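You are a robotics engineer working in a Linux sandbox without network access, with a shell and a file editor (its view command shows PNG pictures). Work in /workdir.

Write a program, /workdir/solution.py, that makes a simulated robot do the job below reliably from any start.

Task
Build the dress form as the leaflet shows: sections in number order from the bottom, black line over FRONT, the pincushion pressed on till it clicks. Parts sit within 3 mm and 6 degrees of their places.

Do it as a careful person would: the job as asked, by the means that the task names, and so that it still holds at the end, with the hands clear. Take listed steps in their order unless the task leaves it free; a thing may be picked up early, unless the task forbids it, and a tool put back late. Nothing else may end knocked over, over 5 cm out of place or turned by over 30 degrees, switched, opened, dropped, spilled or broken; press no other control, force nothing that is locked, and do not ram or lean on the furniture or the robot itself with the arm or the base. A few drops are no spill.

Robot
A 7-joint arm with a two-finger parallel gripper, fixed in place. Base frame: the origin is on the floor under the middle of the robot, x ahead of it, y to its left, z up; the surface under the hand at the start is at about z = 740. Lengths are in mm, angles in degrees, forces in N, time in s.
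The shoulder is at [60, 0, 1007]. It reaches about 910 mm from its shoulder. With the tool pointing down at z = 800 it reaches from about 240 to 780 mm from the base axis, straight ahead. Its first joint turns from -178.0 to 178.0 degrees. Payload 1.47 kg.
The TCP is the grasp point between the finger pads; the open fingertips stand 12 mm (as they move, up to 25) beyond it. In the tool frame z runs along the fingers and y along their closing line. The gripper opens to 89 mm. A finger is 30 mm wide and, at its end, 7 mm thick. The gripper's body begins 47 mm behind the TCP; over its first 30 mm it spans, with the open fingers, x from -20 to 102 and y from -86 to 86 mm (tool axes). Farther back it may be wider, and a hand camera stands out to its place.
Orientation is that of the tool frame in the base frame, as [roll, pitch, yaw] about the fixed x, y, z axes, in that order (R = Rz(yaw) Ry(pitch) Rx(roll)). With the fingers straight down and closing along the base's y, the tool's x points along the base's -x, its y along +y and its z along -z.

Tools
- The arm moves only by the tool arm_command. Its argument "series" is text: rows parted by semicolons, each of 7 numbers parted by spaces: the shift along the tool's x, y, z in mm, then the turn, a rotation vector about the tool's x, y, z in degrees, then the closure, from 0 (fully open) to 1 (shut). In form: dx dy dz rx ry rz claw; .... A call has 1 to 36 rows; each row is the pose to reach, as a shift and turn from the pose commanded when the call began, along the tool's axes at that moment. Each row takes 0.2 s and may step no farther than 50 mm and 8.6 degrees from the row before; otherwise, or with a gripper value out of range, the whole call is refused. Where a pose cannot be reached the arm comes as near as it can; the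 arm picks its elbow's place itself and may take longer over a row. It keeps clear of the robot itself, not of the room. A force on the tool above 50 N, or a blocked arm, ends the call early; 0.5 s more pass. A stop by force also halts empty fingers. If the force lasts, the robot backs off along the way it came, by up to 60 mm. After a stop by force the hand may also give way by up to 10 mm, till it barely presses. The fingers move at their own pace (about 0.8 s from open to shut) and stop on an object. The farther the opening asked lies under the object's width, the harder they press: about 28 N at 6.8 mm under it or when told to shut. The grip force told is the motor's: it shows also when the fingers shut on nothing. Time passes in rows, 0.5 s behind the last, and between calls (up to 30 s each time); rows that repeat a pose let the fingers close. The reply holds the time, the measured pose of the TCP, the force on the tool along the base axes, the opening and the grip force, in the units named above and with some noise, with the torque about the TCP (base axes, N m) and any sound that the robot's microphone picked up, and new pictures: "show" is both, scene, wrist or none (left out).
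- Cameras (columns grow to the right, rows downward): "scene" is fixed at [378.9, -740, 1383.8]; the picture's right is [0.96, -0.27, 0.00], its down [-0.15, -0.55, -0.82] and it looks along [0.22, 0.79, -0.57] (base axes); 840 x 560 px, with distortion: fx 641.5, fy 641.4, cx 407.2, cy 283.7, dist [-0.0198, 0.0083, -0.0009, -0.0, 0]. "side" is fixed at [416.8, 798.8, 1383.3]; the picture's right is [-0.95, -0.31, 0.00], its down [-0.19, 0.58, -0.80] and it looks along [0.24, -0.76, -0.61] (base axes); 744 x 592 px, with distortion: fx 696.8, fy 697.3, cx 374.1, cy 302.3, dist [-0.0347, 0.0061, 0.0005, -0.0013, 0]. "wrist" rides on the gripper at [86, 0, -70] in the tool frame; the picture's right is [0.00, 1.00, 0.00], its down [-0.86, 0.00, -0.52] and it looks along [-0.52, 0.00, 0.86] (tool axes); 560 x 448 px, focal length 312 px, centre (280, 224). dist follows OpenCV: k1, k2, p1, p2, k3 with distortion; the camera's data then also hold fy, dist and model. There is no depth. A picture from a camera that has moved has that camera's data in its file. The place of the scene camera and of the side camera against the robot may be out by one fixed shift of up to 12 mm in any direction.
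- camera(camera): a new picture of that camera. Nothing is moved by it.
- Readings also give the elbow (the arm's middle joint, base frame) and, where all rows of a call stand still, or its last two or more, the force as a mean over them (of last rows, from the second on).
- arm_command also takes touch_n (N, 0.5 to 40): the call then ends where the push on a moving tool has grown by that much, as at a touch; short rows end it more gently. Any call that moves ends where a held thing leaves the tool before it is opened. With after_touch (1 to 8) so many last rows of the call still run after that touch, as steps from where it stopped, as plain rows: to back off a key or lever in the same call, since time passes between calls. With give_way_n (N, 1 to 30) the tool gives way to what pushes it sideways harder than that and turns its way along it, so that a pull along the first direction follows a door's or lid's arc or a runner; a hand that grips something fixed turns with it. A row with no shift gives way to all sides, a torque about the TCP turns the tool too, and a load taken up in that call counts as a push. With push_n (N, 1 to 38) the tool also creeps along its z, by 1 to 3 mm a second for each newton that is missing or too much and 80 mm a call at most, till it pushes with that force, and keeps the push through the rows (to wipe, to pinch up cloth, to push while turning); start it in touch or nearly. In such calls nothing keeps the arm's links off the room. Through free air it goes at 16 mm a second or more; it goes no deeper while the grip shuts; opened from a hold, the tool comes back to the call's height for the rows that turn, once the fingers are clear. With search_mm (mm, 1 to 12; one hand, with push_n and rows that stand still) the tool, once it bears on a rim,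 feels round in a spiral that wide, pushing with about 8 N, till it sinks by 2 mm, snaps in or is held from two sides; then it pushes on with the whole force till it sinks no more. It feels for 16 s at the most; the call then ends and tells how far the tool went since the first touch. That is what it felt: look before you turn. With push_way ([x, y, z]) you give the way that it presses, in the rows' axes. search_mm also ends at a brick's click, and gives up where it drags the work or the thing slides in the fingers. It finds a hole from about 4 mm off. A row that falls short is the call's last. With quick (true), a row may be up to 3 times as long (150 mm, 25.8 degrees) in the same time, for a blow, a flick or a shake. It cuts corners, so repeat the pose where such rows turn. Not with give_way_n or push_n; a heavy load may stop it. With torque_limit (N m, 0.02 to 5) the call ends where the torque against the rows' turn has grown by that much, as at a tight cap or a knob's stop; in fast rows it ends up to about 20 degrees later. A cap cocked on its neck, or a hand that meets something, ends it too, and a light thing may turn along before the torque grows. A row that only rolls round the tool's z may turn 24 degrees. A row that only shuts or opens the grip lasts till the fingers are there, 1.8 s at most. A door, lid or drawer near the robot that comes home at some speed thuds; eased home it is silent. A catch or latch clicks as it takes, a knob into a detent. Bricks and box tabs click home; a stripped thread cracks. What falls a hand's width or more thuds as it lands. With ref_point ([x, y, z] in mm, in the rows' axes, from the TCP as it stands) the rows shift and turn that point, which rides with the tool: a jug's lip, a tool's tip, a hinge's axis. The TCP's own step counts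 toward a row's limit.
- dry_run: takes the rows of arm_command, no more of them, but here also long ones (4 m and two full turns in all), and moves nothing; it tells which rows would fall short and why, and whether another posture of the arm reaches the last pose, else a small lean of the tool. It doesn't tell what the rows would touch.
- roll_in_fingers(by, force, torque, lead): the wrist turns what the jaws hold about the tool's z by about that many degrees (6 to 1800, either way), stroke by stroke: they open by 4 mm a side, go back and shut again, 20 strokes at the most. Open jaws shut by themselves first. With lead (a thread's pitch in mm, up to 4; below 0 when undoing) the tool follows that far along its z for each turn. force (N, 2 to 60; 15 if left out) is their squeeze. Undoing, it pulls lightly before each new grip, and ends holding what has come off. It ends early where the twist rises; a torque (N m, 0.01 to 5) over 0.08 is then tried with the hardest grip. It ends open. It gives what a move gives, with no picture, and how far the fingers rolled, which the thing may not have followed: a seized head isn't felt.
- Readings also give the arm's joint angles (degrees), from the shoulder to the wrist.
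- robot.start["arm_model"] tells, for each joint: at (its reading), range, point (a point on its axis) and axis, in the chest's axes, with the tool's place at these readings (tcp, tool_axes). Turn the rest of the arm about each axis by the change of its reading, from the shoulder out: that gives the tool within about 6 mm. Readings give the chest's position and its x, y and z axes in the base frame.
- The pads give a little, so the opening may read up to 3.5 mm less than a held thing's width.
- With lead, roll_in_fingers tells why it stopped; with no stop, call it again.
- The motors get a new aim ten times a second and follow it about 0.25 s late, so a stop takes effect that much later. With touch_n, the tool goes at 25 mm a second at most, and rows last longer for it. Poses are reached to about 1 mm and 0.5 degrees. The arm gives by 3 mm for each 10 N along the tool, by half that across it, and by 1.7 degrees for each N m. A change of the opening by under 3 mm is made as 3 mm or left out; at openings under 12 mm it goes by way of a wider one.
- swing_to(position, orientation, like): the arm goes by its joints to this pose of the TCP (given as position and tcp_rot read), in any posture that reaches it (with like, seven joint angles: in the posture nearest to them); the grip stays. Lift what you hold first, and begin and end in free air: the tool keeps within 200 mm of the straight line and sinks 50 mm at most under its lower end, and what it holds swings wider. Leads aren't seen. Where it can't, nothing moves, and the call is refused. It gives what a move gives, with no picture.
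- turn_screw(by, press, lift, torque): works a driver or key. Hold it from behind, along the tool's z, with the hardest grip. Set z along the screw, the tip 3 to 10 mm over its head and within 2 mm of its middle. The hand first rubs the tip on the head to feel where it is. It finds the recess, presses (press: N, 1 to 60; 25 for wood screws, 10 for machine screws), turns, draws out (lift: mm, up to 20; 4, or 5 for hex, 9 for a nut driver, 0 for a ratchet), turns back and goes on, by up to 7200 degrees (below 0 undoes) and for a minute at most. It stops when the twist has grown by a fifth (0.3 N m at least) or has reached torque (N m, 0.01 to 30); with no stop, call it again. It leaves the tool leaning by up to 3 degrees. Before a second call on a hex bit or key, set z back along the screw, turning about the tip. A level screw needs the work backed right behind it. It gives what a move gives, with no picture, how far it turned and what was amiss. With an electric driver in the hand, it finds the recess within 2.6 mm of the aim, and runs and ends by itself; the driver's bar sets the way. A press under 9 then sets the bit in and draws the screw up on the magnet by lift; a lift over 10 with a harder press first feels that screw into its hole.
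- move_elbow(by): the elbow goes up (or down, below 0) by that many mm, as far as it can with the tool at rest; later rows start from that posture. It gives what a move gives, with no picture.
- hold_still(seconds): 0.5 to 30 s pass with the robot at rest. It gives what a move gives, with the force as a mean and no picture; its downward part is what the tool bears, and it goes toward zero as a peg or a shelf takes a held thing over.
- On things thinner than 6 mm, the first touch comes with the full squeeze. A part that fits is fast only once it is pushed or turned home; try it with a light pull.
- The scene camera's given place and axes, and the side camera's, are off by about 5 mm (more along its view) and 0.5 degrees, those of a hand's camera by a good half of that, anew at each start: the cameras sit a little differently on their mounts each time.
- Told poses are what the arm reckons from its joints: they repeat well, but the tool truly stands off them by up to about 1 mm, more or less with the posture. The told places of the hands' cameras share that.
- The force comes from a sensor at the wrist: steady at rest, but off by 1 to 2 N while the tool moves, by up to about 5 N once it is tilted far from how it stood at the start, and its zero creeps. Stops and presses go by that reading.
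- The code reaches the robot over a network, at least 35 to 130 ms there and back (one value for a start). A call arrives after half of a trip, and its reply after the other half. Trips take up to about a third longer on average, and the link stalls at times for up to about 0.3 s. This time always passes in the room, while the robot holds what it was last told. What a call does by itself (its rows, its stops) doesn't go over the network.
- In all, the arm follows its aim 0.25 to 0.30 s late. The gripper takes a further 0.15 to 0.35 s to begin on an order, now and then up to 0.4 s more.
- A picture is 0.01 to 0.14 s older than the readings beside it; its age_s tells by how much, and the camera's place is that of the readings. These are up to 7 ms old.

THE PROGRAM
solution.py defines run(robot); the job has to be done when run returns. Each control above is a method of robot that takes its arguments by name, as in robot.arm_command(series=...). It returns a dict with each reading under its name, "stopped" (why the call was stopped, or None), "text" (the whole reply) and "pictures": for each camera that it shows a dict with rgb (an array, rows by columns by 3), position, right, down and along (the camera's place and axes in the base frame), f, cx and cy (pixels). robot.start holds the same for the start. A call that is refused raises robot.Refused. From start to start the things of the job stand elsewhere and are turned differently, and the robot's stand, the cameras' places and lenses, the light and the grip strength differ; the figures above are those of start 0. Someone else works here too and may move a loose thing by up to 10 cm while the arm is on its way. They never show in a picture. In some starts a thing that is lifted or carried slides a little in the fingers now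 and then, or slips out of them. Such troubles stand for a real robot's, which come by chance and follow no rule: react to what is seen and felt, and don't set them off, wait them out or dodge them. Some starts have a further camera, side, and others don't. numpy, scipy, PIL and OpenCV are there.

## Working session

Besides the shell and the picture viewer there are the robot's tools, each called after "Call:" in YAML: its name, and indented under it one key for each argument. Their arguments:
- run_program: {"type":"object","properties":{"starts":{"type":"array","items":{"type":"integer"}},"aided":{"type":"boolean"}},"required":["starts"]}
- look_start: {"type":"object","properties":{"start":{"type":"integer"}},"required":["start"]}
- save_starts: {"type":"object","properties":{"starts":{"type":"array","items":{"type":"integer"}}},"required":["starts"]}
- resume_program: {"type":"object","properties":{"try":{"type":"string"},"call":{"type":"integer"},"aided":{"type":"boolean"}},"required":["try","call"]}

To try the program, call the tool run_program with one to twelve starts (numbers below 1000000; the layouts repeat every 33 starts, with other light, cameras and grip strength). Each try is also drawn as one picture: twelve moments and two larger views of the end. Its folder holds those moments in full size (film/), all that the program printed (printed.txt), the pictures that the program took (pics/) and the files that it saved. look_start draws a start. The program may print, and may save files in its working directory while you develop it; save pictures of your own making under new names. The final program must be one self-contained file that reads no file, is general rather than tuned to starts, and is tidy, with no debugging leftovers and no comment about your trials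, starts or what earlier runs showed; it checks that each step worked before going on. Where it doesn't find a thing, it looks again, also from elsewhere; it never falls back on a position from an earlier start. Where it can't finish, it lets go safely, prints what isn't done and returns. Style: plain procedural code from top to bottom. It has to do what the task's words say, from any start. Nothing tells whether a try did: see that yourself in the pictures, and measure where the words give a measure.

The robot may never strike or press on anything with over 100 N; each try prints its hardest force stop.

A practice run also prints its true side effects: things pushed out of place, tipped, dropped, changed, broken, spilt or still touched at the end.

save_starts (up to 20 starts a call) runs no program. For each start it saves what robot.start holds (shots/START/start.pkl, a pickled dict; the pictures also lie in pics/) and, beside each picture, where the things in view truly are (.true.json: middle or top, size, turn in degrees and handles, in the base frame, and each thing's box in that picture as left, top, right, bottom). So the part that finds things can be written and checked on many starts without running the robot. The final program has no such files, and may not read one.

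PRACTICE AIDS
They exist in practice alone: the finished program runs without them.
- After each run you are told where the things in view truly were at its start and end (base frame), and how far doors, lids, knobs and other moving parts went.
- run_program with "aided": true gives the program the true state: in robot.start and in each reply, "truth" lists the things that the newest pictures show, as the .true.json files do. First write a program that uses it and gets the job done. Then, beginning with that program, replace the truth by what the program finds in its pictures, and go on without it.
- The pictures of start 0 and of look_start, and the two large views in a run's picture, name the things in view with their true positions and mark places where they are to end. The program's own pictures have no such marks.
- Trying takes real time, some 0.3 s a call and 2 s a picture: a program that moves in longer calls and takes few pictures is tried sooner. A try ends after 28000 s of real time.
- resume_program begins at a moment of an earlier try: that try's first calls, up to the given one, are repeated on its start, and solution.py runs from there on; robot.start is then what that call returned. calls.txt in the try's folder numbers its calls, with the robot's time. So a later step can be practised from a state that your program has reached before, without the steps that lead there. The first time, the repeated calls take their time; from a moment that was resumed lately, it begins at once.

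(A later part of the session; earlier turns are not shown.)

```bash
cd /workdir && sed -n 480,1000p solution.py
```

```text
def resting_turns(name, any_way):
    """Turns that a part may lie in, upright or any way up."""
    period = MODELS[name]['period']
    tilts = [frame()]
    for tilt in range(30, 181, 30) if any_way else ():
        count = max(1, round(period / 40 * np.sin(np.radians(tilt))))
        tilts += [frame(turn=[0, tilt, 0]) @ frame(turn=k * period / count * UP) for k in range(count)]
    return [frame(turn=yaw * UP) @ tilt
            for i, tilt in enumerate(tilts) for yaw in range(0, 360 if i else period or 1, 15)]


def guesses(world, view, name, seed, evidence, any_way):
    """The poses near a seed pixel whose silhouettes cover the evidence best."""
    model = MODELS[name]
    distance = np.linalg.norm(on_plane(view, seed, world['table'] + model['middle'][2]) - view['camera'][:3, 3])
    scale = min(1.0, 24 * distance / (model['radius'] * view['focal']))
    half = int(1.5 * scale * model['radius'] * view['focal'] / distance) + 3
    slack = half // 3
    warp = np.c_[scale * np.eye(2), half + slack - scale * seed]
    window = cv2.warpAffine(evidence, warp, (2 * (half + slack),) * 2)
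    found = []
    for turn in resting_turns(name, any_way):
        T = turn @ frame(-model['middle'])
        height = world['table'] - carry(T, model['corners'])[:, 2].min()
        shape = paint(np.zeros((2 * half,) * 2, np.uint8), view, [(model, frame(on_plane(view, seed, height)) @ T)],
                      seed - half / scale, scale)
        pattern = 2 * shape.astype(np.float32) - cv2.dilate(shape, np.ones((3, 3), np.uint8))
        _, score, _, at = cv2.minMaxLoc(cv2.matchTemplate(window, pattern, cv2.TM_CCORR))
        place = on_plane(view, seed + (np.array(at) - slack) / scale, height)
        found.append((score / scale ** 2, name, frame(place) @ T))
    return sorted(found, key=lambda guess: -guess[0])[:30 if any_way else 1 if name in SECTIONS else 3]


def clearance_under(world, name, T):
    return carry(T, MODELS[name]['corners'])[:, 2].min() - world['table']


def settled(world, name, T):
    """A pose with the top end up or toward the robot where both ends are alike, and level where it lies flat."""
    if name in ('post', 'ring') and T[:3, 2] @ (UP - 0.5 * heading(bearing(T[:3, 3]))) < 0:
        T = T @ turned(np.eye(4), [180, 0, 0], MODELS[name]['middle'])
    flat = tilt_of(T) < 220 / MODELS[name]['radius'] and abs(T[2, 3] - world['table']) < 4
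    sunk = 0 if by_the_robot(T[:3, 3]) else max(0, -clearance_under(world, name, T))
    return levelled(T, world['table']) if flat else frame(sunk * UP) @ T


def identify(world, view, names, seed, evidence, any_way):
    """Gives a pose to the part that explains a patch best, if any does. Near another part, it may lie on that."""
    found = [guess for name in names for guess in guesses(world, view, name, seed, evidence, any_way)]
    found = [(name, T) for cover, name, T in found if cover > 0.8 * max(guess[0] for guess in found)]
    if not any_way:
        found += [(name, turned(T, 180 * UP, carry(T, MODELS[name]['middle'])))
                  for name, T in found if MODELS[name]['period'] == 360]
    elif covered(view, things(world, 'leaflet'), 15)[int(seed[1]), int(seed[0])]:
        found += [(name, lifted(view, name, T, height)) for name, T in found for height in (10, 20, 30)]
    elif by_the_robot(on_plane(view, seed, world['table'])):
        found += [(name, lifted(view, name, T, height)) for name, T in found for height in (-8, -16)]
    best = (0.5, None, None)
    for name, T in found:
        if outline(view, MODELS[name], T, things(world))[2] > 0.75:
            T = fit([view], alone(name), T, things(world), LOOSE if any_way else ROUGHLY_ON_TABLE, (4, 3, 2, 2))
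            score = judge(world, view, name, T)[0] * tenon_match(world, view, name, T)
            if score > best[0]:
                best = (score, name, T)
    if best[1]:
        world['poses'][best[1]] = settled(world, *best[1:]) if any_way else best[2]


def discover(world, view, any_way=False):
    """Tries the parts whose places are not known on every unexplained patch of their colour."""
    hand = [(view['fingers'], view['tool'])]
    for colour in ('wood', 'red', 'black', 'brown'):
        tried = np.zeros(view['rgb'].shape[:2], np.uint8)
        for _ in range(16):
            names = [name for name in ORDER if name not in world['poses'] and MODELS[name]['colour'] == colour]
            if not names:
                break
            alike = [(model, T) for model, T in things(world) if not any_way or model.get('colour', colour) == colour]
            mask = colour_mask(world, view, colour) & ~covered(view, alike + hand, 2)
            depth = cv2.distanceTransform(np.pad(mask, 1).astype(np.uint8), cv2.DIST_L2, 3)[1:-1, 1:-1]
            depth = cv2.GaussianBlur(depth, (0, 0), 2) * (1 - tried)
            if depth.max() < (12 if colour == 'black' else 3.5):
                break
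            seed = np.array(np.unravel_index(depth.argmax(), depth.shape)[::-1], float)
            cv2.circle(tried, tuple(seed.astype(int)), int(2 * depth.max()), 1, -1)
            spot = on_plane(view, seed, world['table'] + 10)
            if over_table(world, spot) or (any_way and by_the_robot(spot)):
                evidence = mask.astype(np.float32) - ~(mask | covered(view, things(world) + hand, 2))
                identify(world, view, names, seed, evidence, any_way)


def find_leaflet(world, views):
    """Searches for the pale sheet's border, which has paper just inside it and none just outside."""
    lean = frame(turn=[0, -60, 0])
    border = [(0, y, 1, 0) for y in np.linspace(-200, 200, 14)]
    border += [(x, side * 210, 0, -side) for x in np.linspace(15, 150, 7) for side in (-1, 1)]
    border = np.array(border)
    probes = carry(lean, [np.c_[border[:, :2] + way * border[:, 2:], np.zeros(len(border))] for way in (7, -7)])
    places = np.mgrid[680:960:5, -378:379:7, 0:1].reshape(3, -1).T + world['table'] * UP
    best = (0, None)
    for yaw in (-6, -3, 0, 3, 6):
        score = np.zeros(len(places))
        for view in views:
            red, yellow, light = np.moveaxis(colours(world, view), 2, 0)
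            paper = np.clip((red + yellow) / 0.15, 0, 1) * (red + yellow < 0.45) + np.clip(light / 0.3, -0.5, 1)
            pixels = project(view, places[:, None, None] + carry(frame(turn=yaw * UP), probes))
            seen = in_picture(view, pixels).all(1)
            pixels = pixels.astype(int) * seen[:, None, :, None]
            values = paper[pixels[..., 1], pixels[..., 0]]
            score += (values[:, 0] - values[:, 1]).sum(1)
        if score.max() > best[0]:
            best = (score.max(), frame(places[score.argmax()], yaw * UP))
    if best[0] > 12:
        world['poses']['leaflet'] = fit(views, alone('leaflet'), best[1], [], (5, 5, 0.1, 0.1, 0.1, 2))
        world['wall'], world['centre'] = world['poses']['leaflet'][:2, 3] + [175, 0]


# ---------------------------------------------------------------- the arm and the room it needs

JOINT_LOW = np.array([-170, -36, -170, 27, -165, -80, -167])
JOINT_HIGH = np.array([170, 110, 170, 171, 165, 165, 167])


def arm_chain(start):
    model, chest = start['arm_model'], np.eye(4)
    chest[:3, :3], chest[:3, 3] = np.array(start['chest axes']).T, start['chest position']
    tool = frame(model['tcp'], Rotation.from_matrix(np.array(model['tool_axes']).T).as_rotvec(degrees=True))
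    return dict(at=np.array(model['at']), points=carry(chest, model['point']),
                axes=unit(np.array(model['axis']) @ chest[:3, :3].T), tool=chest @ tool)


def forward(arm, joints):
    """Tool poses, and a point and the axis of each joint, for rows of joint angles."""
    T = np.tile(np.eye(4), (len(joints), 1, 1))
    points, axes = [], []
    for i, (point, axis) in enumerate(zip(arm['points'], arm['axes'])):
        points.append(T[:, :3, :3] @ point + T[:, :3, 3])
        axes.append(T[:, :3, :3] @ axis)
        link = np.tile(np.eye(4), (len(joints), 1, 1))
        link[:, :3, :3] = Rotation.from_rotvec(np.outer(joints[:, i] - arm['at'][i], axis), degrees=True).as_matrix()
        link[:, :3, 3] = point - link[:, :3, :3] @ point
        T = T @ link
    return T @ arm['tool'], np.stack(points, 1), np.stack(axes, 1)


def postures(arm, goals):
    """Joint angles with the elbow up for each tool pose, and which of them keep well within the joints' ranges."""
    goals = np.reshape(goals, (-1, 4, 4))
    joints = np.tile([0.0, 20, 0, 100, 0, 60, 0], (len(goals), 1))
    joints[:, 0] = bearing(goals[:, :3, 3] - 220 * goals[:, :3, 2] - arm['points'][0])
    joints[:, 6] = joints[:, 0] - bearing(goals[:, :3, 1]) - 90
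    moving = [0, 1, 3, 4, 5, 6]
    for _ in range(16):
        tools, points, axes = forward(arm, joints)
        turn = Rotation.from_matrix(goals[:, :3, :3] @ tools[:, :3, :3].transpose(0, 2, 1)).as_rotvec()
        error = np.c_[goals[:, :3, 3] - tools[:, :3, 3], 200 * turn]
        rates = np.concatenate([np.cross(axes, tools[:, None, :3, 3] - points), 200 * axes], 2)[:, moving]
        damped = rates @ rates.transpose(0, 2, 1) + 25 * np.eye(6)
        step = np.degrees(np.linalg.solve(damped, rates @ error[..., None]))[..., 0]
        joints[:, moving] += step * np.minimum(1, 20 / (np.abs(step).max(1, keepdims=True) + 1e-9))
    joints = wrap(joints)
    return joints, (np.linalg.norm(error, axis=1) < 0.5) & np.all((joints > JOINT_LOW) & (joints < JOINT_HIGH), 1)


def reachable(world, ways):
    """Of some short runs of tool poses, those that the arm can follow smoothly: their numbers and joint angles."""
    joints, fine = postures(world['arm'], ways)
    joints, fine = joints.reshape(len(ways), -1, 7), fine.reshape(len(ways), -1).all(1)
    return [(i, joints[i]) for i in np.flatnonzero(fine & (np.ptp(joints, axis=1).max(1) < 45))]


def hand_balls(opening, load=None):
    """Balls (x, y, z, radius in the tool frame) that enclose the hand, the camera and what the hand holds."""
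    tip, inner = finger_reach(opening), opening / 2
    balls = []
    for side in (-1, 1):
        balls += [(x, side * (inner + 3.5), tip - z, 4) for x in (-12, -4, 4, 12) for z in (4, 14, 26, 38)]
        balls += [(x, side * (inner + 9), tip - z, 8) for x in (-6, 6) for z in (24, 36)]
        balls += [(x, side * (inner + 12 + k * (56 - inner) / 2), (tip - 48) * (1 - k / 2) - 36 * k, 16)
                  for x in (-8, 8) for k in range(3)]
    balls += [(0, y, z, 28) for y in (-58, -30, 0, 30, 58) for z in (-73, -100)]
    balls += [(x, y, z, 26) for x in (50, 84) for y in (-30, 0, 30) for z in (-70, -92)]
    balls += [(0, 0, z, 58) for z in (-125, -160, -200, -240)]
    if load:
        name, offset = load
        balls += [(*corner, 1) for corner in carry(offset, MODELS[name]['corners'][::2 if name in SECTIONS else 1])]
    return np.array(balls, float)


def room(world, joints, balls, obstacles, floor, own=None):
    """For rows of joint angles, the least gap from the arm and the hand's balls to anything that they might touch:
    the obstacles, a floor, the wall, the arm's own column, and whatever stands beside the work area, except close
    round an own part."""
    tools, points, axes = forward(world['arm'], joints)
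    hand = np.einsum('nij,kj->nki', tools[:, :3, :3], balls[:, :3]) + tools[:, None, :3, 3]
    forearm = points[:, 5:6] - np.arange(0, 360, 40)[:, None] * axes[:, 4:5]
    centres = np.concatenate([hand, forearm, points[:, 3:4]], 1)
    radii = np.r_[balls[:, 3], 85, 80, [70] * 7, 90]
    gap = (centres[..., 2] - radii).min(1) - floor
    aside, height = beside_the_work(world, centres) + radii, centres[..., 2] - radii - world['table']
    next_door = np.maximum(-aside, height - np.interp(aside, [0, 60, 120], [45, 60, 200]))
    if own is not None:
        next_door[np.linalg.norm(centres[..., :2] - own[:2, 3], axis=2) < 115] = np.inf
    gap = np.minimum(gap, np.minimum(next_door, world['wall'] - centres[..., 0] - radii).min(1))
    column = np.linalg.norm((hand - world['arm']['points'][0])[..., :2], axis=2) - balls[:, 3]
    gap = np.minimum(gap, (column - np.interp(hand[..., 2] - world['table'], [60, 200, 300], [64, 90, 115])).min(1))
    for refused in world['refused']:
        gap = np.minimum(gap, 8 * (np.abs(joints - refused).max(1) - 10))
    for model, T in obstacles:
        local = carry(inverse(T), centres)
        distance = np.linalg.norm(local - model['middle'], axis=2) - model['radius'] - radii
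        near = distance < 40
        outside = ((local[near] @ DIRECTIONS.T)[:, None] - model['extents']).max(2).min(1)
        distance[near] = outside - np.broadcast_to(radii, near.shape)[near]
        gap = np.minimum(gap, distance.min(1))
    return gap


def pointing(position, yaw, lean=0, toward=0):
    """A tool pose with the fingers down, the camera on the side of yaw, and the fingers leaning toward a bearing."""
    return frame(position, lean * heading(toward - 90)) @ frame(turn=yaw * UP) @ frame(turn=[180, 0, 0])


def travel_height(world):
    """The level that all of the hand and its load stay above on their way: over every loose part."""
    return world['table'] + (72 if world['built'] < 2 else 42)


def route(world, goal):
    """Postures that lead to a tool pose, straight in the joints from each to the next, with a load kept low."""
    ends, nodes = (world['tool'], goal), []
    for end in ends:
        outward = bearing(end[:3, 3] - world['arm']['points'][0])
        shifts = [0 * UP, -300 * heading(outward)] + [170 * heading(outward + 45 * k) for k in range(8)]
        for z in {T[2, 3] for T in ends} | {world['table'] + height for height in (140, 240, 340, 430)}:
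            nodes += [frame(shift + (z - end[2, 3]) * UP) @ end for shift in shifts]
        nodes += [frame(60 * heading(outward + 45 * k) + lift * UP) @ end for k in range(8) for lift in (20, 60)]
    joints, fine = postures(world['arm'], [goal] + nodes)
    if not fine[0]:
        raise RuntimeError('a pose is out of reach')
    joints = np.r_[[world['joints']], joints[fine]]
    balls, floor = hand_balls(world['opening'], world['load']), travel_height(world)
    obstacles = things(world, *world['load'][:1])
    gaps = room(world, joints, balls, obstacles, floor)
    usable = (gaps > 25) | (np.arange(len(gaps)) < 2)
    joints, gaps = joints[usable], gaps[usable]
    places = forward(world['arm'], joints)[0][:, :3, 3]
    heights = (places[:, 2] + places[:, None, 2]) / 2 - floor
    folded = 100 * (joints[:, 3] - 155).clip(0)
    cost = 60 + np.abs(joints - joints[:, None]).max(2) + folded + folded[:, None]
    cost += np.linalg.norm(places - places[:, None], axis=2) * (1 + heights.clip(0) / (60 if world['load'] else 600))
    passed = set()
    for _ in range(400):
        came_from = dijkstra(cost, indices=0, return_predecessors=True)[1]
        path = [1]
        while came_from[path[0]] >= 0:
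            path.insert(0, came_from[path[0]])
        if path[0] != 0:
            break
        for a, b in zip(path, path[1:]):
            if (a, b) not in passed:
                between = np.linspace(joints[a], joints[b], 4 + int(np.abs(joints[a] - joints[b]).max() / 1.5))
                if room(world, between, balls, obstacles, floor).min() < min(18, gaps[a] - 2, gaps[b] - 2):
                    cost[a, b] = cost[b, a] = 0
                    break
                passed.add((a, b))
        else:
            return joints[path]
    world['refused'].append(joints[1])
    raise RuntimeError('there is no clear way for the arm')


# ---------------------------------------------------------------- moving

def take_reading(world, reply):
    """Notes where the arm is, and notices when a held part is gone."""
    world['reply'], world['opening'] = reply, reply['gripper_width']
    world['joints'] = np.array(reply['joint angles'], float)
    turn = Rotation.from_euler('xyz', reply['tcp_rot'], degrees=True)
    world['tool'] = frame(reply['position'], turn.as_rotvec(degrees=True))
    world['clicked'] |= any(sound in reply.get('text', '').partition('heard:')[2] for sound in ('snap', 'click'))
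    if world['load']:
        name, offset = world['load']
        world['poses'][name] = world['tool'] @ offset
        if world['opening'] < world['aim'] + 2:
            world['load'], world['doubt'] = (), True
            forget(world, name)
            raise RuntimeError(f'the {name} slipped out of the fingers')


def command(world, shifts, **options):
    """Runs rows of shift and turn in the tool's axes, with the fingers at their aim."""
    claw = np.clip(1 - world['aim'] / 88.8, 0, 1)
    series = '; '.join(' '.join(f'{value:.3f}' for value in (*row, claw)) for row in shifts)
    take_reading(world, world['robot'].arm_command(series=series, **options))
    return world['reply'].get('stopped')


def set_fingers(world, opening):
    world['aim'] = min(opening, 88.8)
    command(world, np.zeros((3, 6)))


def slide(world, goal, step=12.0, **options):
    """Moves the tool straight to a pose; tells whether it got there without a stop."""
    while True:
        way = inverse(world['tool']) @ goal
        whole = np.r_[way[:3, 3], turn_of(way)]
        rows = int(max(np.linalg.norm(whole[:3]) / step, np.linalg.norm(whole[3:]) / 4)) + 1
        if command(world, np.outer(np.arange(1, min(rows, 36) + 1) / rows, whole), **options):
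            return False
        left = np.linalg.norm(world['tool'][:3, 3] - goal[:3, 3])
        if rows <= 36 or left > np.linalg.norm(whole[:3]) - 10 * step:
            if left > 4 and 'out of reach' in world['reply']['text']:
                world['refused'].append(postures(world['arm'], goal)[0][0])
            return left < 4


def settle(world, goal, tolerance=0.3):
    """Moves to a pose and takes up the joints' slack until the readings agree with it."""
    for _ in range(6):
        if not slide(world, goal):
            raise RuntimeError('the arm fell short of a pose')
        way = inverse(world['tool']) @ goal
        if np.linalg.norm(way[:3, 3]) < tolerance and np.linalg.norm(turn_of(way)) < tolerance:
            break


def travel(world, goal):
    """Swings the arm to a tool pose along a clear route."""
    path, robot = route(world, goal), world['robot']
    for start, end in zip(path, path[1:]):
        swings = 1 + int((np.abs(end - start) / [35, 35, 35, 35, 35, 35, 120]).max())
        for joints in np.linspace(start, end, swings + 1)[1:]:
            T = forward(world['arm'], joints[None])[0][0]
            angles = Rotation.from_matrix(T[:3, :3]).as_euler('xyz', degrees=True)
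            try:
                reply = robot.swing_to(position=T[:3, 3].tolist(), orientation=angles.tolist(), like=joints.tolist())
            except robot.Refused:
                world['refused'].append(joints)
                raise RuntimeError('the arm refused a swing') from None
            take_reading(world, reply)
            if world['reply']['stopped'] or np.linalg.norm(world['tool'][:3, 3] - T[:3, 3]) > 10:
                raise RuntimeError('the arm was stopped on its way')


def rise(world, height=0):
    """Lifts the hand straight up, by at least that much, until it is over the loose parts."""
    balls = hand_balls(world['opening'], world['load'])
    lowest = (carry(world['tool'], balls[:, :3])[:, 2] - balls[:, 3]).min()
    lift = max(height, travel_height(world) + 8 - lowest)
    if lift > 2:
        slide(world, frame(lift * UP) @ world['tool'])


def look(world):
    """A picture from the hand camera, taken again if the hand was not yet at rest."""
    for _ in range(3):
        before = world['tool']
        command(world, np.zeros((1, 6)), show='wrist')
        drift = inverse(before) @ world['tool']
        if np.linalg.norm(drift[:3, 3]) < 2 and np.linalg.norm(turn_of(drift)) < 1:
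            break
    return make_view(world, world['reply']['pictures']['wrist'], world['tool'], world['opening'])


# ---------------------------------------------------------------- looking

def forget(world, name):
    world['last_seen'][name] = world['poses'].pop(name)


def loose_parts(world):
    return [name for name in ORDER[world['built']:] if name in world['poses'] and name not in world['load'][:1]]


def missing_parts(world):
    return [name for name in ORDER if name not in world['poses']]


def lies_flat(world, name):
    return tilt_of(world['poses'][name]) < 0.1 and abs(world['poses'][name][2, 3] - world['table']) < 1


def feasible(world, goals, gap=22):
    """Which tool poses the arm can travel to."""
    joints, fine = postures(world['arm'], goals)
    balls = hand_balls(world['opening'], world['load'])
    return fine & (room(world, joints, balls, things(world, *world['load'][:1]), travel_height(world)) > gap)


def look_at(world, point, sides, slants=(50, 38, 25), distances=(220, 290)):
    """A picture of a point from the first of these bearings and slants that gives a clear sight, or None."""
    eye, goals = world['eye'], []
    for side in sides:
        for slant in slants:
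            for distance in distances:
                T = pointing([0, 0, 0], side, slant - 23, side + 180)
                goals.append(frame(point - carry(T, eye + distance * np.array([-0.39, 0, 0.92]))) @ T)
    blocking = [(model, T) for model, T in things(world, *world['load'][:1])
                if np.linalg.norm(carry(T, model['middle']) - point) > model['radius'] + 10]
    for goal in np.array(goals)[feasible(world, goals)]:
        if not any(behind(carry(inverse(T), [point]), carry(inverse(T) @ goal, eye),
                          np.c_[DIRECTIONS, -model['extents'].max(0) - 8])[0] for model, T in blocking):
            travel(world, goal)
            return look(world)
    return None


def review(world, view):
    """Forgets loose parts that are plainly no longer where they were, and looks for the missing ones."""
    for name in loose_parts(world):
        T = world['poses'][name]
        sight = view['camera'][:3, 3] - T[:3, 3]
        if unit(sight)[2] > 0.5 and np.linalg.norm(sight) < 480:
            score, share = judge(world, view, name, T)
            if share > 0.7 and score < 0.4:
                T = fit([view], alone(name), T, things(world, name), ON_TABLE)
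                better = judge(world, view, name, T)[0]
                if better > 0.5:
                    world['poses'][name] = T
                elif max(score, better) < 0.22:
                    print(f'The {name} is not where it was.')
                    forget(world, name)
    discover(world, view, len(missing_parts(world)) < 5 and world['calibrated'])


def survey_poses(world):
    rows = ((430, 245, 12, (32, 0, -32)), (550, 260, 25, (-36, -12, 12, 36)), (620, 280, 35, (27, 9, -9, -27)))
    return [pointing(world['arm']['points'][0] * [1, 1, 0] + reach * heading(way) + (world['table'] + height) * UP,
                     way, lean, way) for reach, height, lean, ways in rows for way in ways]


def face_the_label(world, views):
    """Turns the foot's pose so that its front is the side with the pale label."""
    T, brightness = world['poses']['foot'], []
    for side in (-1, 1):
        points = carry(T, np.r_[oblong(12.4, 16, 5, y=side * 27.6), oblong(12.4, 6, 5, y=side * 27.6)])
        block = [(MODELS['foot'], T @ frame(-UP))]
        values = [sample(colours(world, view), project(view, points[unhidden(view, points, block)])) for view in views]
        brightness.append(np.median(np.concatenate(values).sum(1)))
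    if brightness[1] > brightness[0]:
        world['poses']['foot'] = T @ frame(turn=180 * UP)


def find_foot(world):
    """Measures the foot from all round and finds its front; gives the pictures."""
    if 'foot' not in world['poses']:
        search(world, ['foot'])
    if 'foot' not in world['poses']:
        raise RuntimeError('the foot is not to be found')
    views, place = [], carry(world['poses']['foot'], MODELS['foot']['middle'])
    for side, slant in ((-130, 23), (-45, 42), (0, 0), (45, 42), (130, 23)):
        view = look_at(world, place, [bearing(place) + side], [slant], (230, 280))
        views += [view] if view else []
    others = things(world, 'foot')
    T = fit(views, alone('foot'), world['poses']['foot'], others, ON_TABLE, (8, 6, 4, 3, 2, 2))
    T = levelled(T, world['table'])
    scores = [judge(world, view, 'foot', fit([view], alone('foot'), T, others, ROUGHLY_ON_TABLE))[0] for view in views]
    if len(views) < 2 or min(scores) < 0.25:
        forget(world, 'foot')
        raise RuntimeError('the foot has been moved')
    world['poses']['foot'] = T
    face_the_label(world, views)
    world['built'] = 1
    return views


def centre_on_sections(world):
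    """Centres the work area on the sections, and drops what was taken for a part but belongs to a job next door."""
    across = [T[1, 3] for name, T in world['poses'].items() if name in SECTIONS]
    if len(across) > 7:
        world['centre'] = np.mean(across)
    world['poses'] = {name: T for name, T in world['poses'].items() if beside_the_work(world, T[:3, 3]) < 0}


def survey(world):
    """Looks over the whole table, finds the leaflet and the parts, and calibrates the camera on them."""
    views = []
    for goal in survey_poses(world):
        travel(world, goal)
        views.append(look(world))
    find_leaflet(world, views[-4:])
    if 'leaflet' not in world['poses']:
        find_leaflet(world, views)
    for _ in range(2):
        for view in views:
            discover(world, view)
        centre_on_sections(world)
    calibrate(world, views)
    views += find_foot(world)
    calibrate(world, views)
    world['calibrated'] = True
    for name in loose_parts(world):
        T = world['poses'][name]
        if verdict(world, views, name, T) < 0.35 or max(tenon_match(world, view, name, T, 0) for view in views) < 0.5:
            forget(world, name)


def search(world, names):
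    """Looks for missing parts: round the place where one was last seen, then all over the table, from two sides."""
    near = [world['last_seen'][name][:2, 3] for name in names if name in world['last_seen']]
    places = near + [[x, world['centre'] + y] for x in (330, 540, 750) for y in (-440, -240, -40, 160, 340)]
    places = [np.append(place, world['table']) for place in places + [[190, -110], [190, 110]]]
    places.sort(key=lambda place: min(np.linalg.norm(place[:2] - other) for other in near or [0]))
    for sides in ((0, 60, -60, 120, -120), (90, -90, 140, -140, 40)):
        for place in places:
            if all(name in world['poses'] for name in names):
                return
            view = look_at(world, place, bearing(place) + np.array(sides), (10, -8, 25), (330, 400))
            if view:
                review(world, view)


def line_darkness(world, views, name, T):
    """Round a part's wall: how much darker each column is than its neighbours, and how well it was seen."""
    wall = MODELS[name]['wall']
    wall = np.stack([(np.roll(wall, 1, 1) + wall) / 2, wall], 2).reshape(len(wall), -1, 3)
    normals = unit(np.cross(np.roll(wall, -1, 1)[1:] - np.roll(wall, 1, 1)[1:], wall[1:] - wall[:-1])) @ T[:3, :3].T
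```

```bash
cd /workdir && sed -n 1000,1400p solution.py
```

```text
    normals = unit(np.cross(np.roll(wall, -1, 1)[1:] - np.roll(wall, 1, 1)[1:], wall[1:] - wall[:-1])) @ T[:3, :3].T
    points = carry(T, np.concatenate([wall[:-1] * (1 - share) + wall[1:] * share for share in (0.35, 0.5, 0.65)]))
    darkness, seen = 0, 0
    for view in views:
        sight = view['camera'][:3, 3] - points
        weight = ((unit(sight) * np.tile(normals, (3, 1, 1))).sum(2) - 0.2).clip(0)
        weight *= (view['focal'] / np.linalg.norm(sight, axis=2)) ** 2 / len(points)
        weight *= unhidden(view, points.reshape(-1, 3), things(world, name)).reshape(weight.shape)
        weight = np.min([np.roll(weight, k, 1) for k in (-4, 0, 4)], 0)
        light = np.log(sample(view['tone'], project(view, points))[..., 0].clip(0) + 6)
        darkness += (weight * (np.minimum(np.roll(light, 4, 1), np.roll(light, -4, 1)) - light)).sum(0)
        seen += weight.sum(0)
    return darkness / (seen + 0.05), seen


def find_front(world, views, name):
    """Turns a part's pose to where its black line is; tells whether the pictures leave no doubt about that."""
    T = world['poses'][name]
    darkness, seen = line_darkness(world, views, name, T)
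    if name == 'neck':
        sure, turn = darkness.max() > 0.3, darkness.argmax() * 360 / len(seen) + 90
    else:
        back, front = [(darkness[k - 2:k + 3].max() - 0.3).clip(None, 0.3) * seen[k] for k in (32, 96)]
        sure, turn = abs(front - back) > 0.08, 180 * (back > front)
    if sure:
        T = T @ turned(np.eye(4), turn * UP, MODELS[name]['middle'])
        world['poses'][name] = fit(views, alone(name), T, things(world, name), ON_TABLE, (3, 2, 2))
    return sure


def refit(world, views, name):
    """Measures a loose part anew; raises if the newest picture does not show it there."""
    review(world, views[-1])
    if name not in world['poses']:
        raise RuntimeError(f'the {name} has been moved')
    T = world['poses'][name]
    if len(views) > 1 and not lies_flat(world, name):
        found = [fit(views, alone(name), lifted(views[-1], name, T, height), things(world, name), LOOSE)
                 for height in (0, 5, -5, 10, -10, 16, -16)]
        scores = [min(judge(world, view, name, guess)[0] for view in views) for guess in found]
        T = found[np.argmax(scores)] if max(scores) > 0.35 else T
    views = [view for view in views[:-1] if judge(world, view, name, T)[0] > 0.3] + views[-1:]
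    T = settled(world, name, fit(views, alone(name), T, things(world, name), LOOSE))
    if tilt_of(T) < 0.1:
        T = levelled(fit(views, alone(name), T, things(world, name), ON_TABLE), T[2, 3])
    world['poses'][name] = T
    return views


def inspect(world, name):
    """Looks at a part from its sides; gives the pictures and whether its front and its number are certain."""
    front, views, match = bearing(-world['poses'][name][:3, 1]), [], 1
    for side in (0, 180, 90, -90):
        place = carry(world['poses'][name], MODELS[name]['middle'])
        view = look_at(world, place, front + side + np.array([0, 25, -25]))
        if view:
            views = refit(world, views + [view], name)
            match = max(tenon_match(world, view, name, world['poses'][name], 0) for view in views)
            if not lies_flat(world, name):
                if len(views) > 1:
                    return views, False
            elif (MODELS[name]['period'] < 360 or find_front(world, views, name)) and match > 0.4:
                return views, True
    if not views or (len(views) > 2 and match < 0.1):
        forget(world, name)
        raise RuntimeError(f'a closer look does not confirm the {name}')
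    return views, False


# ---------------------------------------------------------------- picking up and putting down

def grip_axes(name):
    """The directions in which the pads can close on a part, how far off the middle they then touch it, and a cost."""
    corners, found = MODELS[name]['corners'], []
    for angle in range(0, 180, 15):
        span, along = corners @ heading(angle), corners @ heading(angle + 90)
        skew = (along[span > span.max() - 0.3].mean() - along[span < span.min() + 0.3].mean()) / 2
        is_round = name in ('ring', 'pincushion')
        skew *= angle % 90 > 0 and not is_round
        firm = angle == 90 or is_round or name == 'neck' or (angle == 0 and name == 'post')
        found.append((heading(angle), skew * heading(angle + 90), 0 if firm else 25))
    return found if name in ('post', 'neck') else found + [(UP, 0 * UP, 25)]


def grasps(name, T, leans, clearance=2):
    """Ways to take a part with the fingertips that far over its lowest point: tool pose, width there, and a cost."""
    found, shifts = [], np.array([0, 4, -4, 8, -8, 11, -11])
    corners = carry(T, MODELS[name]['corners'])
    height = {'post': 48, 'ring': 6.5, 'pincushion': 14}.get(name, MODELS[name]['wall'][..., 2].max() / 2)
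    middle = carry(T, height * UP)
    for axis, skew, cost in grip_axes(name):
        slope, across = T[2, :3] @ axis, heading(bearing(T[:3, :3] @ axis))
        width = np.ptp(corners @ across)
        if abs(slope) > 0.55 or width > 78.5:
            continue
        centre = middle + across * ((corners @ across).max() - width / 2 - middle @ across)
        askew = T[:3, :3] @ skew + 0.3 * width * slope * UP
        for y in (across, -across):
            for lean in leans:
                z = frame(turn=lean * y)[:3, :3] @ -UP
                x = np.cross(y, z)
                spare = centre[2] - corners[:, 2].min() - clearance - 15 * abs(x[2]) - shifts * x[2]
                depths = np.minimum(spare / -z[2], 16)
                holds = np.minimum(depths - abs(askew @ z), 15 - np.abs(shifts) - abs(askew @ x))
                holds = np.minimum(holds, 6) - 0.05 * np.abs(shifts)
                k = holds.argmax()
                if holds[k] > 1:
                    tool = np.eye(4)
                    tool[:3] = np.c_[x, y, z, centre - shifts[k] * x + (depths[k] - finger_reach(width)) * z]
                    found.append((tool, width, cost + abs(lean) + 3 * np.linalg.norm(askew) - 3 * holds[k]))
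    return found


def above(world, tool, opening):
    """The pose straight over another, with the hand and its load clear of the loose parts."""
    balls = hand_balls(opening, world['load'])
    lowest = (carry(tool, balls[:, :3])[:, 2] - balls[:, 3]).min()
    return frame(max(45, travel_height(world) + 8 - lowest) * UP) @ tool


def posture_cost(joints):
    """Counts against a stretched or folded elbow, a straight wrist and a hand that is rolled far."""
    stretch = np.interp(joints[:, 3], [25, 35, 70, 152, 175], [100, 35, 0, 0, 60])
    return stretch + 2 * (20 - joints[:, 5]).clip(0, 20) + (np.abs(joints[:, 6]) - 110).clip(0) / 5


def clear_grasps(world, name, candidates, margin=0):
    """Those grasps that the arm can reach and has room for, best first, each with the opening to come down with."""
    found, obstacles, T = [], things(world, name), world['poses'][name]
    if candidates:
        goals = [(tool, above(world, tool, width + 16)) for tool, width, _ in candidates]
        for i, joints in reachable(world, goals):
            tool, width, cost = candidates[i]
            way = np.linspace(*joints, 4)
            if room(world, way, hand_balls(0)[-4:], obstacles, world['table'], T).min() < max(margin, 6):
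                continue
            for extra in (16, 9):
                opening = min(88.8, width + extra)
                gap = room(world, way, hand_balls(opening), obstacles, world['table'], T).min()
                if gap > 1.5:
                    cost += posture_cost(way).max() + 2 * max(0, 5 - gap) + 16 - extra
                    found.append(dict(tool=tool, width=width, opening=opening, cost=cost))
                    break
    return sorted(found, key=lambda grasp: grasp['cost'])


def pick(world, name, grasp, views):
    """Takes a part after a last look from just above it, and lifts it."""
    before, middle = world['poses'][name], MODELS[name]['middle']
    set_fingers(world, grasp['opening'])
    travel(world, above(world, grasp['tool'], grasp['opening']))
    refit(world, views + [look(world)], name)
    shift = carry(world['poses'][name], middle) - carry(before, middle)
    turn = turn_of(world['poses'][name] @ inverse(before))[2] * (MODELS[name]['period'] > 0 or tilt_of(before) > 25)
    if np.linalg.norm(shift) > 8 or abs(turn) > 12:
        raise RuntimeError(f'the {name} lies otherwise than planned for')
    shift[2] = max(shift[2], 0)
    tool = frame(shift) @ turned(grasp['tool'], turn * UP, carry(before, middle))
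    if not clear_grasps(world, name, [(tool, grasp['width'], 0)]):
        raise RuntimeError(f'there is no room beside the {name}')
    settle(world, above(world, tool, grasp['opening']), 0.6)
    if not slide(world, frame(3 * UP) @ tool, 5, touch_n=6):
        forget(world, name)
        raise RuntimeError(f'the fingers met something on their way down to the {name}')
    settle(world, tool, 0.5)
    set_fingers(world, grasp['width'] - 12)
    if not -9 < world['opening'] - grasp['width'] < 6:
        set_fingers(world, grasp['opening'])
        forget(world, name)
        raise RuntimeError(f'the fingers did not close on the {name} as they should')
    offset = inverse(world['tool']) @ world['poses'][name]
    span = carry(offset, MODELS[name]['corners'])[:, 1]
    world['load'] = (name, frame([0, -(span.min() + span.max()) / 2, 0]) @ offset)
    world['hemmed in'].discard(name)
    set_fingers(world, world['opening'] - 9)
    rise(world, 45)


def measure_load(world, view):
    """Measures how the held part sits in the fingers; gives how far that differs from what was believed."""
    name, offset = world['load']
    model, tool = MODELS[name], view['tool']
    middle = carry(offset, model['middle'])
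    nearest = offset[:3, np.abs(offset[1, :3]).argmax()]
    squared = np.degrees(np.cross(nearest, [0, np.sign(nearest[1]), 0]))
    near = [(0, 0, 0, 0), (4, 0, 0, 0), (-4, 0, 0, 0), (0, 4, 0, 0), (0, 0, 8, 0), (0, 0, -8, 0)]
    near += [(0, 0, pitch, share) for pitch in (0, 8, -8) for share in (0.5, 1) if np.linalg.norm(squared) > 5]
    far = [(x, z, pitch, 1) for x in (-10, 0, 10) for z in (0, 8) for pitch in (-30, -15, 0, 15, 30)]
    best = (0, None)
    for starts in (near, far):
        for x, z, pitch, share in starts:
            T = tool @ frame([x, 0, z]) @ turned(offset, share * squared + [0, pitch, 0], middle)
            T = fit([view], alone(name), T, [], IN_HAND, (8, 5, 3, 2, 2), tool[:3, :3])
            score = support(view, model, T, [])[0] * (1.0 if x or z or pitch or share else 1.05)
            best = max(best, (score, T), key=lambda pair: pair[0])
        if best[0] > 0.5:
            break
    if best[0] < 0.25:
        raise RuntimeError(f'the {name} cannot be made out in the fingers')
    world['load'], world['poses'][name] = (name, inverse(tool) @ best[1]), best[1]
    return np.linalg.norm(carry(best[1], model['corners']) - carry(tool @ offset, model['corners']), axis=1).max()


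def release(world):
    """Opens the fingers a little and draws the hand back off the part."""
    world['load'] = ()
    set_fingers(world, world['opening'] + 13)
    slide(world, world['tool'] @ frame(-55 * UP), 8)
    rise(world)


def elbow_room(world, name, places):
    """The gap that a part would have to the others, missing ones counted where they were last seen."""
    others = things({'poses': {**world['last_seen'], **world['poses']}}, name, 'leaflet')
    return np.min([np.linalg.norm((places - carry(T, model['middle']))[..., :2], axis=-1) - model['radius']
                   for model, T in others], 0) - MODELS[name]['radius']


def free_places(world, name):
    """Bare spots of the table well within reach and off the line to the form, the nearest to the part first."""
    shoulder, foot = world['arm']['points'][0], world['poses']['foot'][:3, 3]
    places = np.mgrid[320:700:20, -520:521:20, 0:1].reshape(3, -1).T + world['table'] * UP
    reach, ahead = np.linalg.norm((places - shoulder)[:, :2], axis=1), unit((foot - shoulder) * [1, 1, 0])
    good = (reach > 340) & (reach < 640) & (np.abs(np.cross(ahead, places - foot)[:, 2]) > 175)
    gap = elbow_room(world, name, places)
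    good &= (gap > 25) & (beside_the_work(world, places) < -90) & (places[:, 0] > world['wall'] - 650)
    cost = np.linalg.norm(places - world['poses'][name][:3, 3], axis=1) + 6 * (60 - gap).clip(0)
    cost += 2 * (world['wall'] - 560 - places[:, 0]).clip(0)
    for other in world['hemmed in'] & set(world['poses']) - {name}:
        cost += 10 * (500 - np.linalg.norm(places - world['poses'][other][:3, 3], axis=1)).clip(0)
    return places[good][np.argsort(cost[good])]


def leanings(world, balls):
    """Poses in which the held part touches a floor at the origin and the hand does not, the most upright first."""
    name, offset = world['load']
    model, found = MODELS[name], []
    turns = [frame(turn=[roll, 0, 0]) @ frame(turn=[0, lean, 0]) @ frame(turn=[180, 0, 0]) @ offset
             for lean in range(-88, 53, 2) for roll in (0, -6, 6, -12, 12, -20, 20)]
    for T in [np.eye(4)] + sorted(turns, key=tilt_of):
        T = frame(-carry(T, model['middle']) * [1, 1, 0] - carry(T, model['corners'])[:, 2].min() * UP) @ T
        gaps = carry(T @ inverse(offset), balls[:, :3])[:, 2] - balls[:, 3]
        if gaps.min() > 0.5 and gaps[-4:].min() > 8 and (not found or tilt_of(T) > 1.04 * tilt_of(found[-1]) + 2):
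            found.append(T)
    return found


def resting_pose(world, spin):
    """A pose on a bare spot for the held part, as nearly upright as can be, and in an easy posture of the arm."""
    name, offset = world['load']
    places, obstacles = free_places(world, name), things(world, name)
    balls = hand_balls(min(88.8, world['opening'] + 13))
    facing = bearing(world['tool'][:3, 1]) - bearing(world['tool'][:3, 3]) + spin
    for leaning in leanings(world, balls):
        leaning = frame(turn=(facing - bearing((leaning @ inverse(offset))[:3, 1])) * UP) @ leaning
        best, least = None, np.inf
        for first in range(0, len(places), 40):
            rests = [frame(place, (bearing(place) + turn) * UP) @ leaning for place in places[first:first + 40:2]
                     for turn in (0, 30, -30, 60, -60, 90, -90, 120, -120, 150, -150, 180)]
            tools = [rest @ inverse(offset) for rest in rests]
            lift = above(world, tools[0], world['opening']) @ inverse(tools[0])
            for i, way in reachable(world, [(tool, tool @ frame(-55 * UP), lift @ tool) for tool in tools]):
                cost = posture_cost(way).max()
                if cost > least - 5 or room(world, way, balls, obstacles, world['table'] - 12).min() < 12:
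                    continue
                future = dict(world, load=(), poses=dict(world['poses'], **{name: rests[i]}))
                if tilt_of(leaning) > 1 or ready_in_time(future, name):
                    best, least = rests[i], cost
                if least < 18:
                    return best
        if best is not None:
            return best
    raise RuntimeError(f'there is no place to set the {name} down')


def put_down(world, spin=0):
    """Sets the held part down on a bare spot; one that cannot be brought upright is stood on its rim to tip over."""
    name = world['load'][0]
    measure_load(world, look(world))
    rest = resting_pose(world, spin)
    planned = rest @ inverse(world['load'][1])
    travel(world, above(world, planned, world['opening']))
    view = look(world)
    review(world, view)
    if elbow_room(world, name, rest[:3, 3]) < 10:
        raise RuntimeError(f'the spot for the {name} is no longer free')
    if measure_load(world, view) > 4:
        raise RuntimeError(f'the {name} has shifted in the fingers')
    tool = rest @ inverse(world['load'][1])
    if slide(world, frame(8 * UP) @ tool, 5, touch_n=6):
        slide(world, frame(-5 * UP) @ tool, 1.5, touch_n=3)
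    if world['tool'][2, 3] > tool[2, 3] + 5:
        raise RuntimeError(f'something is in the way under the {name}')
    world['poses'][name] = settled(world, name, world['poses'][name])
    release(world)
    if tilt_of(rest) > 1:
        forget(world, name)
    else:
        refit(world, [look(world)], name)


def let_go(world):
    """Lowers the held part, however it sits in the fingers, until it touches; on a bare spot if there is a way."""
    name = world['load'][0]
    goals = np.array([pointing(place + 170 * UP, bearing(place)) for place in free_places(world, name)[:60:3]])
    try:
        for goal in goals[feasible(world, goals)][:1] if len(goals) else ():
            travel(world, goal)
    except (RuntimeError, world['robot'].Refused) as trouble:
        print('Trouble:', trouble)
    if world['load']:
        slide(world, frame((world['table'] + 28 - world['tool'][2, 3]) * UP) @ world['tool'], 4, touch_n=3)
        release(world)
        forget(world, name)


def drags(world, name):
    """Ways to draw a part toward a bare spot with the shut fingertips on its top: first and last tool pose."""
    corners, spots = carry(world['poses'][name], MODELS[name]['corners']), free_places(world, name)
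    top = corners[corners[:, 2] > corners[:, 2].max() - 1].mean(0)
    shifts = [60 * heading(way) for way in range(0, 360, 30)]
    shifts = [shift for shift in shifts
              if elbow_room(world, name, top + np.outer([0.5, 1], shift)).min() > min(5, elbow_room(world, name, top))]
    shifts.sort(key=lambda shift: np.linalg.norm(spots - top - shift, axis=1).min(initial=1e3))
    balls, ways = hand_balls(0), []
    for shift in shifts[:4]:
        for lean, toward in [(0, 0)] + [(lean, toward) for lean in (15, 25, 35, 45) for toward in (0, 30, -30, 180)]:
            for yaw in range(0, 360, 30):
                tool = pointing([0, 0, 0], yaw, lean, bearing(top) + toward)
                tips = carry(tool, balls[:, :3]) - np.outer(balls[:, 3], UP)
                tool = frame(top - tips[tips[:, 2] < tips[:, 2].min() + 0.5].mean(0)) @ tool
                ways.append((above(world, tool, 0), tool, frame(shift) @ tool))
    found = []
    for i, joints in reachable(world, ways) if ways else ():
        way = np.r_[np.linspace(*joints[:2], 3), np.linspace(*joints[1:], 3)]
        gap = room(world, way, balls, things(world, name), world['table'], world['poses'][name]).min()
        if gap > 4:
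            found.append((posture_cost(way).max() + 3 * max(0, 20 - gap) + i / 20, ways[i][1:]))
    return [way for _, way in sorted(found, key=lambda pair: pair[0])]


def drag(world, name, first, last):
    """Draws a part along the table under the fingertips, and leaves it to be found anew."""
    set_fingers(world, 0)
    travel(world, above(world, first, 0))
    touched = not slide(world, frame(-6 * UP) @ first, 3, touch_n=3)
    level = world['tool'][2, 3] - first[2, 3]
    if touched and level < 5:
        slide(world, frame(level * UP) @ last, 3, push_n=6, push_way=(-first[2, :3]).tolist())
    forget(world, name)
    rise(world, 30)
    set_fingers(world, 88.8)


# ---------------------------------------------------------------- building the form

def place_in_form(world, name):
    return world['poses']['foot'] @ frame(sum(MODELS[below]['rise'] for below in ORDER[:ORDER.index(name) + 1]) * UP)


def hover_pose(name, tool):
    """From here the hand camera sees both the held part and the top of the form."""
    return frame((MODELS[name]['lead'] + 42) * UP - 55 * unit(tool[:3, 0] * [1, 1, 0])) @ tool


def mating_turns(world, name, offset):
    """The turns about the form's axis that suit the part and that the arm can make, with their costs."""
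    turns = np.arange(0, 360, MODELS[name]['period'] or 30)
    tools = [place_in_form(world, name) @ frame(turn=turn * UP) @ inverse(offset) for turn in turns]
    ways = reachable(world, [(tool, hover_pose(name, tool)) for tool in tools])
    return sorted((posture_cost(joints).max(), turns[i]) for i, joints in ways)


def direct_grasp(world, name, margin=0):
    """The best upright grasp with which a part can go straight onto the form, or None."""
    T, best = world['poses'][name], None
    candidates = [grasp for grasp in grasps(name, T, [0]) if grasp[2] < 5] if lies_flat(world, name) else []
    for grasp in clear_grasps(world, name, candidates, margin)[:4]:
        for cost, _ in mating_turns(world, name, inverse(grasp['tool']) @ T)[:1]:
            if best is None or grasp['cost'] + cost < best['cost']:
                best = dict(grasp, cost=grasp['cost'] + cost)
    return best


def ready_in_time(world, name):
    """Whether a part can be taken from where it lies once everything before it has been built up."""
    earlier = {below: place_in_form(world, below) for below in ORDER[1:ORDER.index(name)]}
    future = dict(world, poses=dict(world['poses'], **earlier), built=ORDER.index(name))
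    return direct_grasp(future, name, 20) is not None


def follow_form(world, views):
    """Fits the form as a whole and takes its new pose where it has moved; gives its top part's pose, if seen."""
    names, foot = ORDER[:world['built']], world['poses']['foot']
    pieces = [(MODELS[name], inverse(foot) @ world['poses'][name]) for name in names]
    others = things(world, *names)
    moved = levelled(fit(views, pieces, foot, others, ON_TABLE, (8, 5, 3, 2)), world['table'])
    top = fit(views, alone(names[-1]), moved @ pieces[-1][1], others, ON_FORM, (2, 2, 2))
    score, change = support(views[-1], MODELS[names[-1]], top, others)[0], inverse(foot) @ moved
    if score < 0.35:
        return None
```

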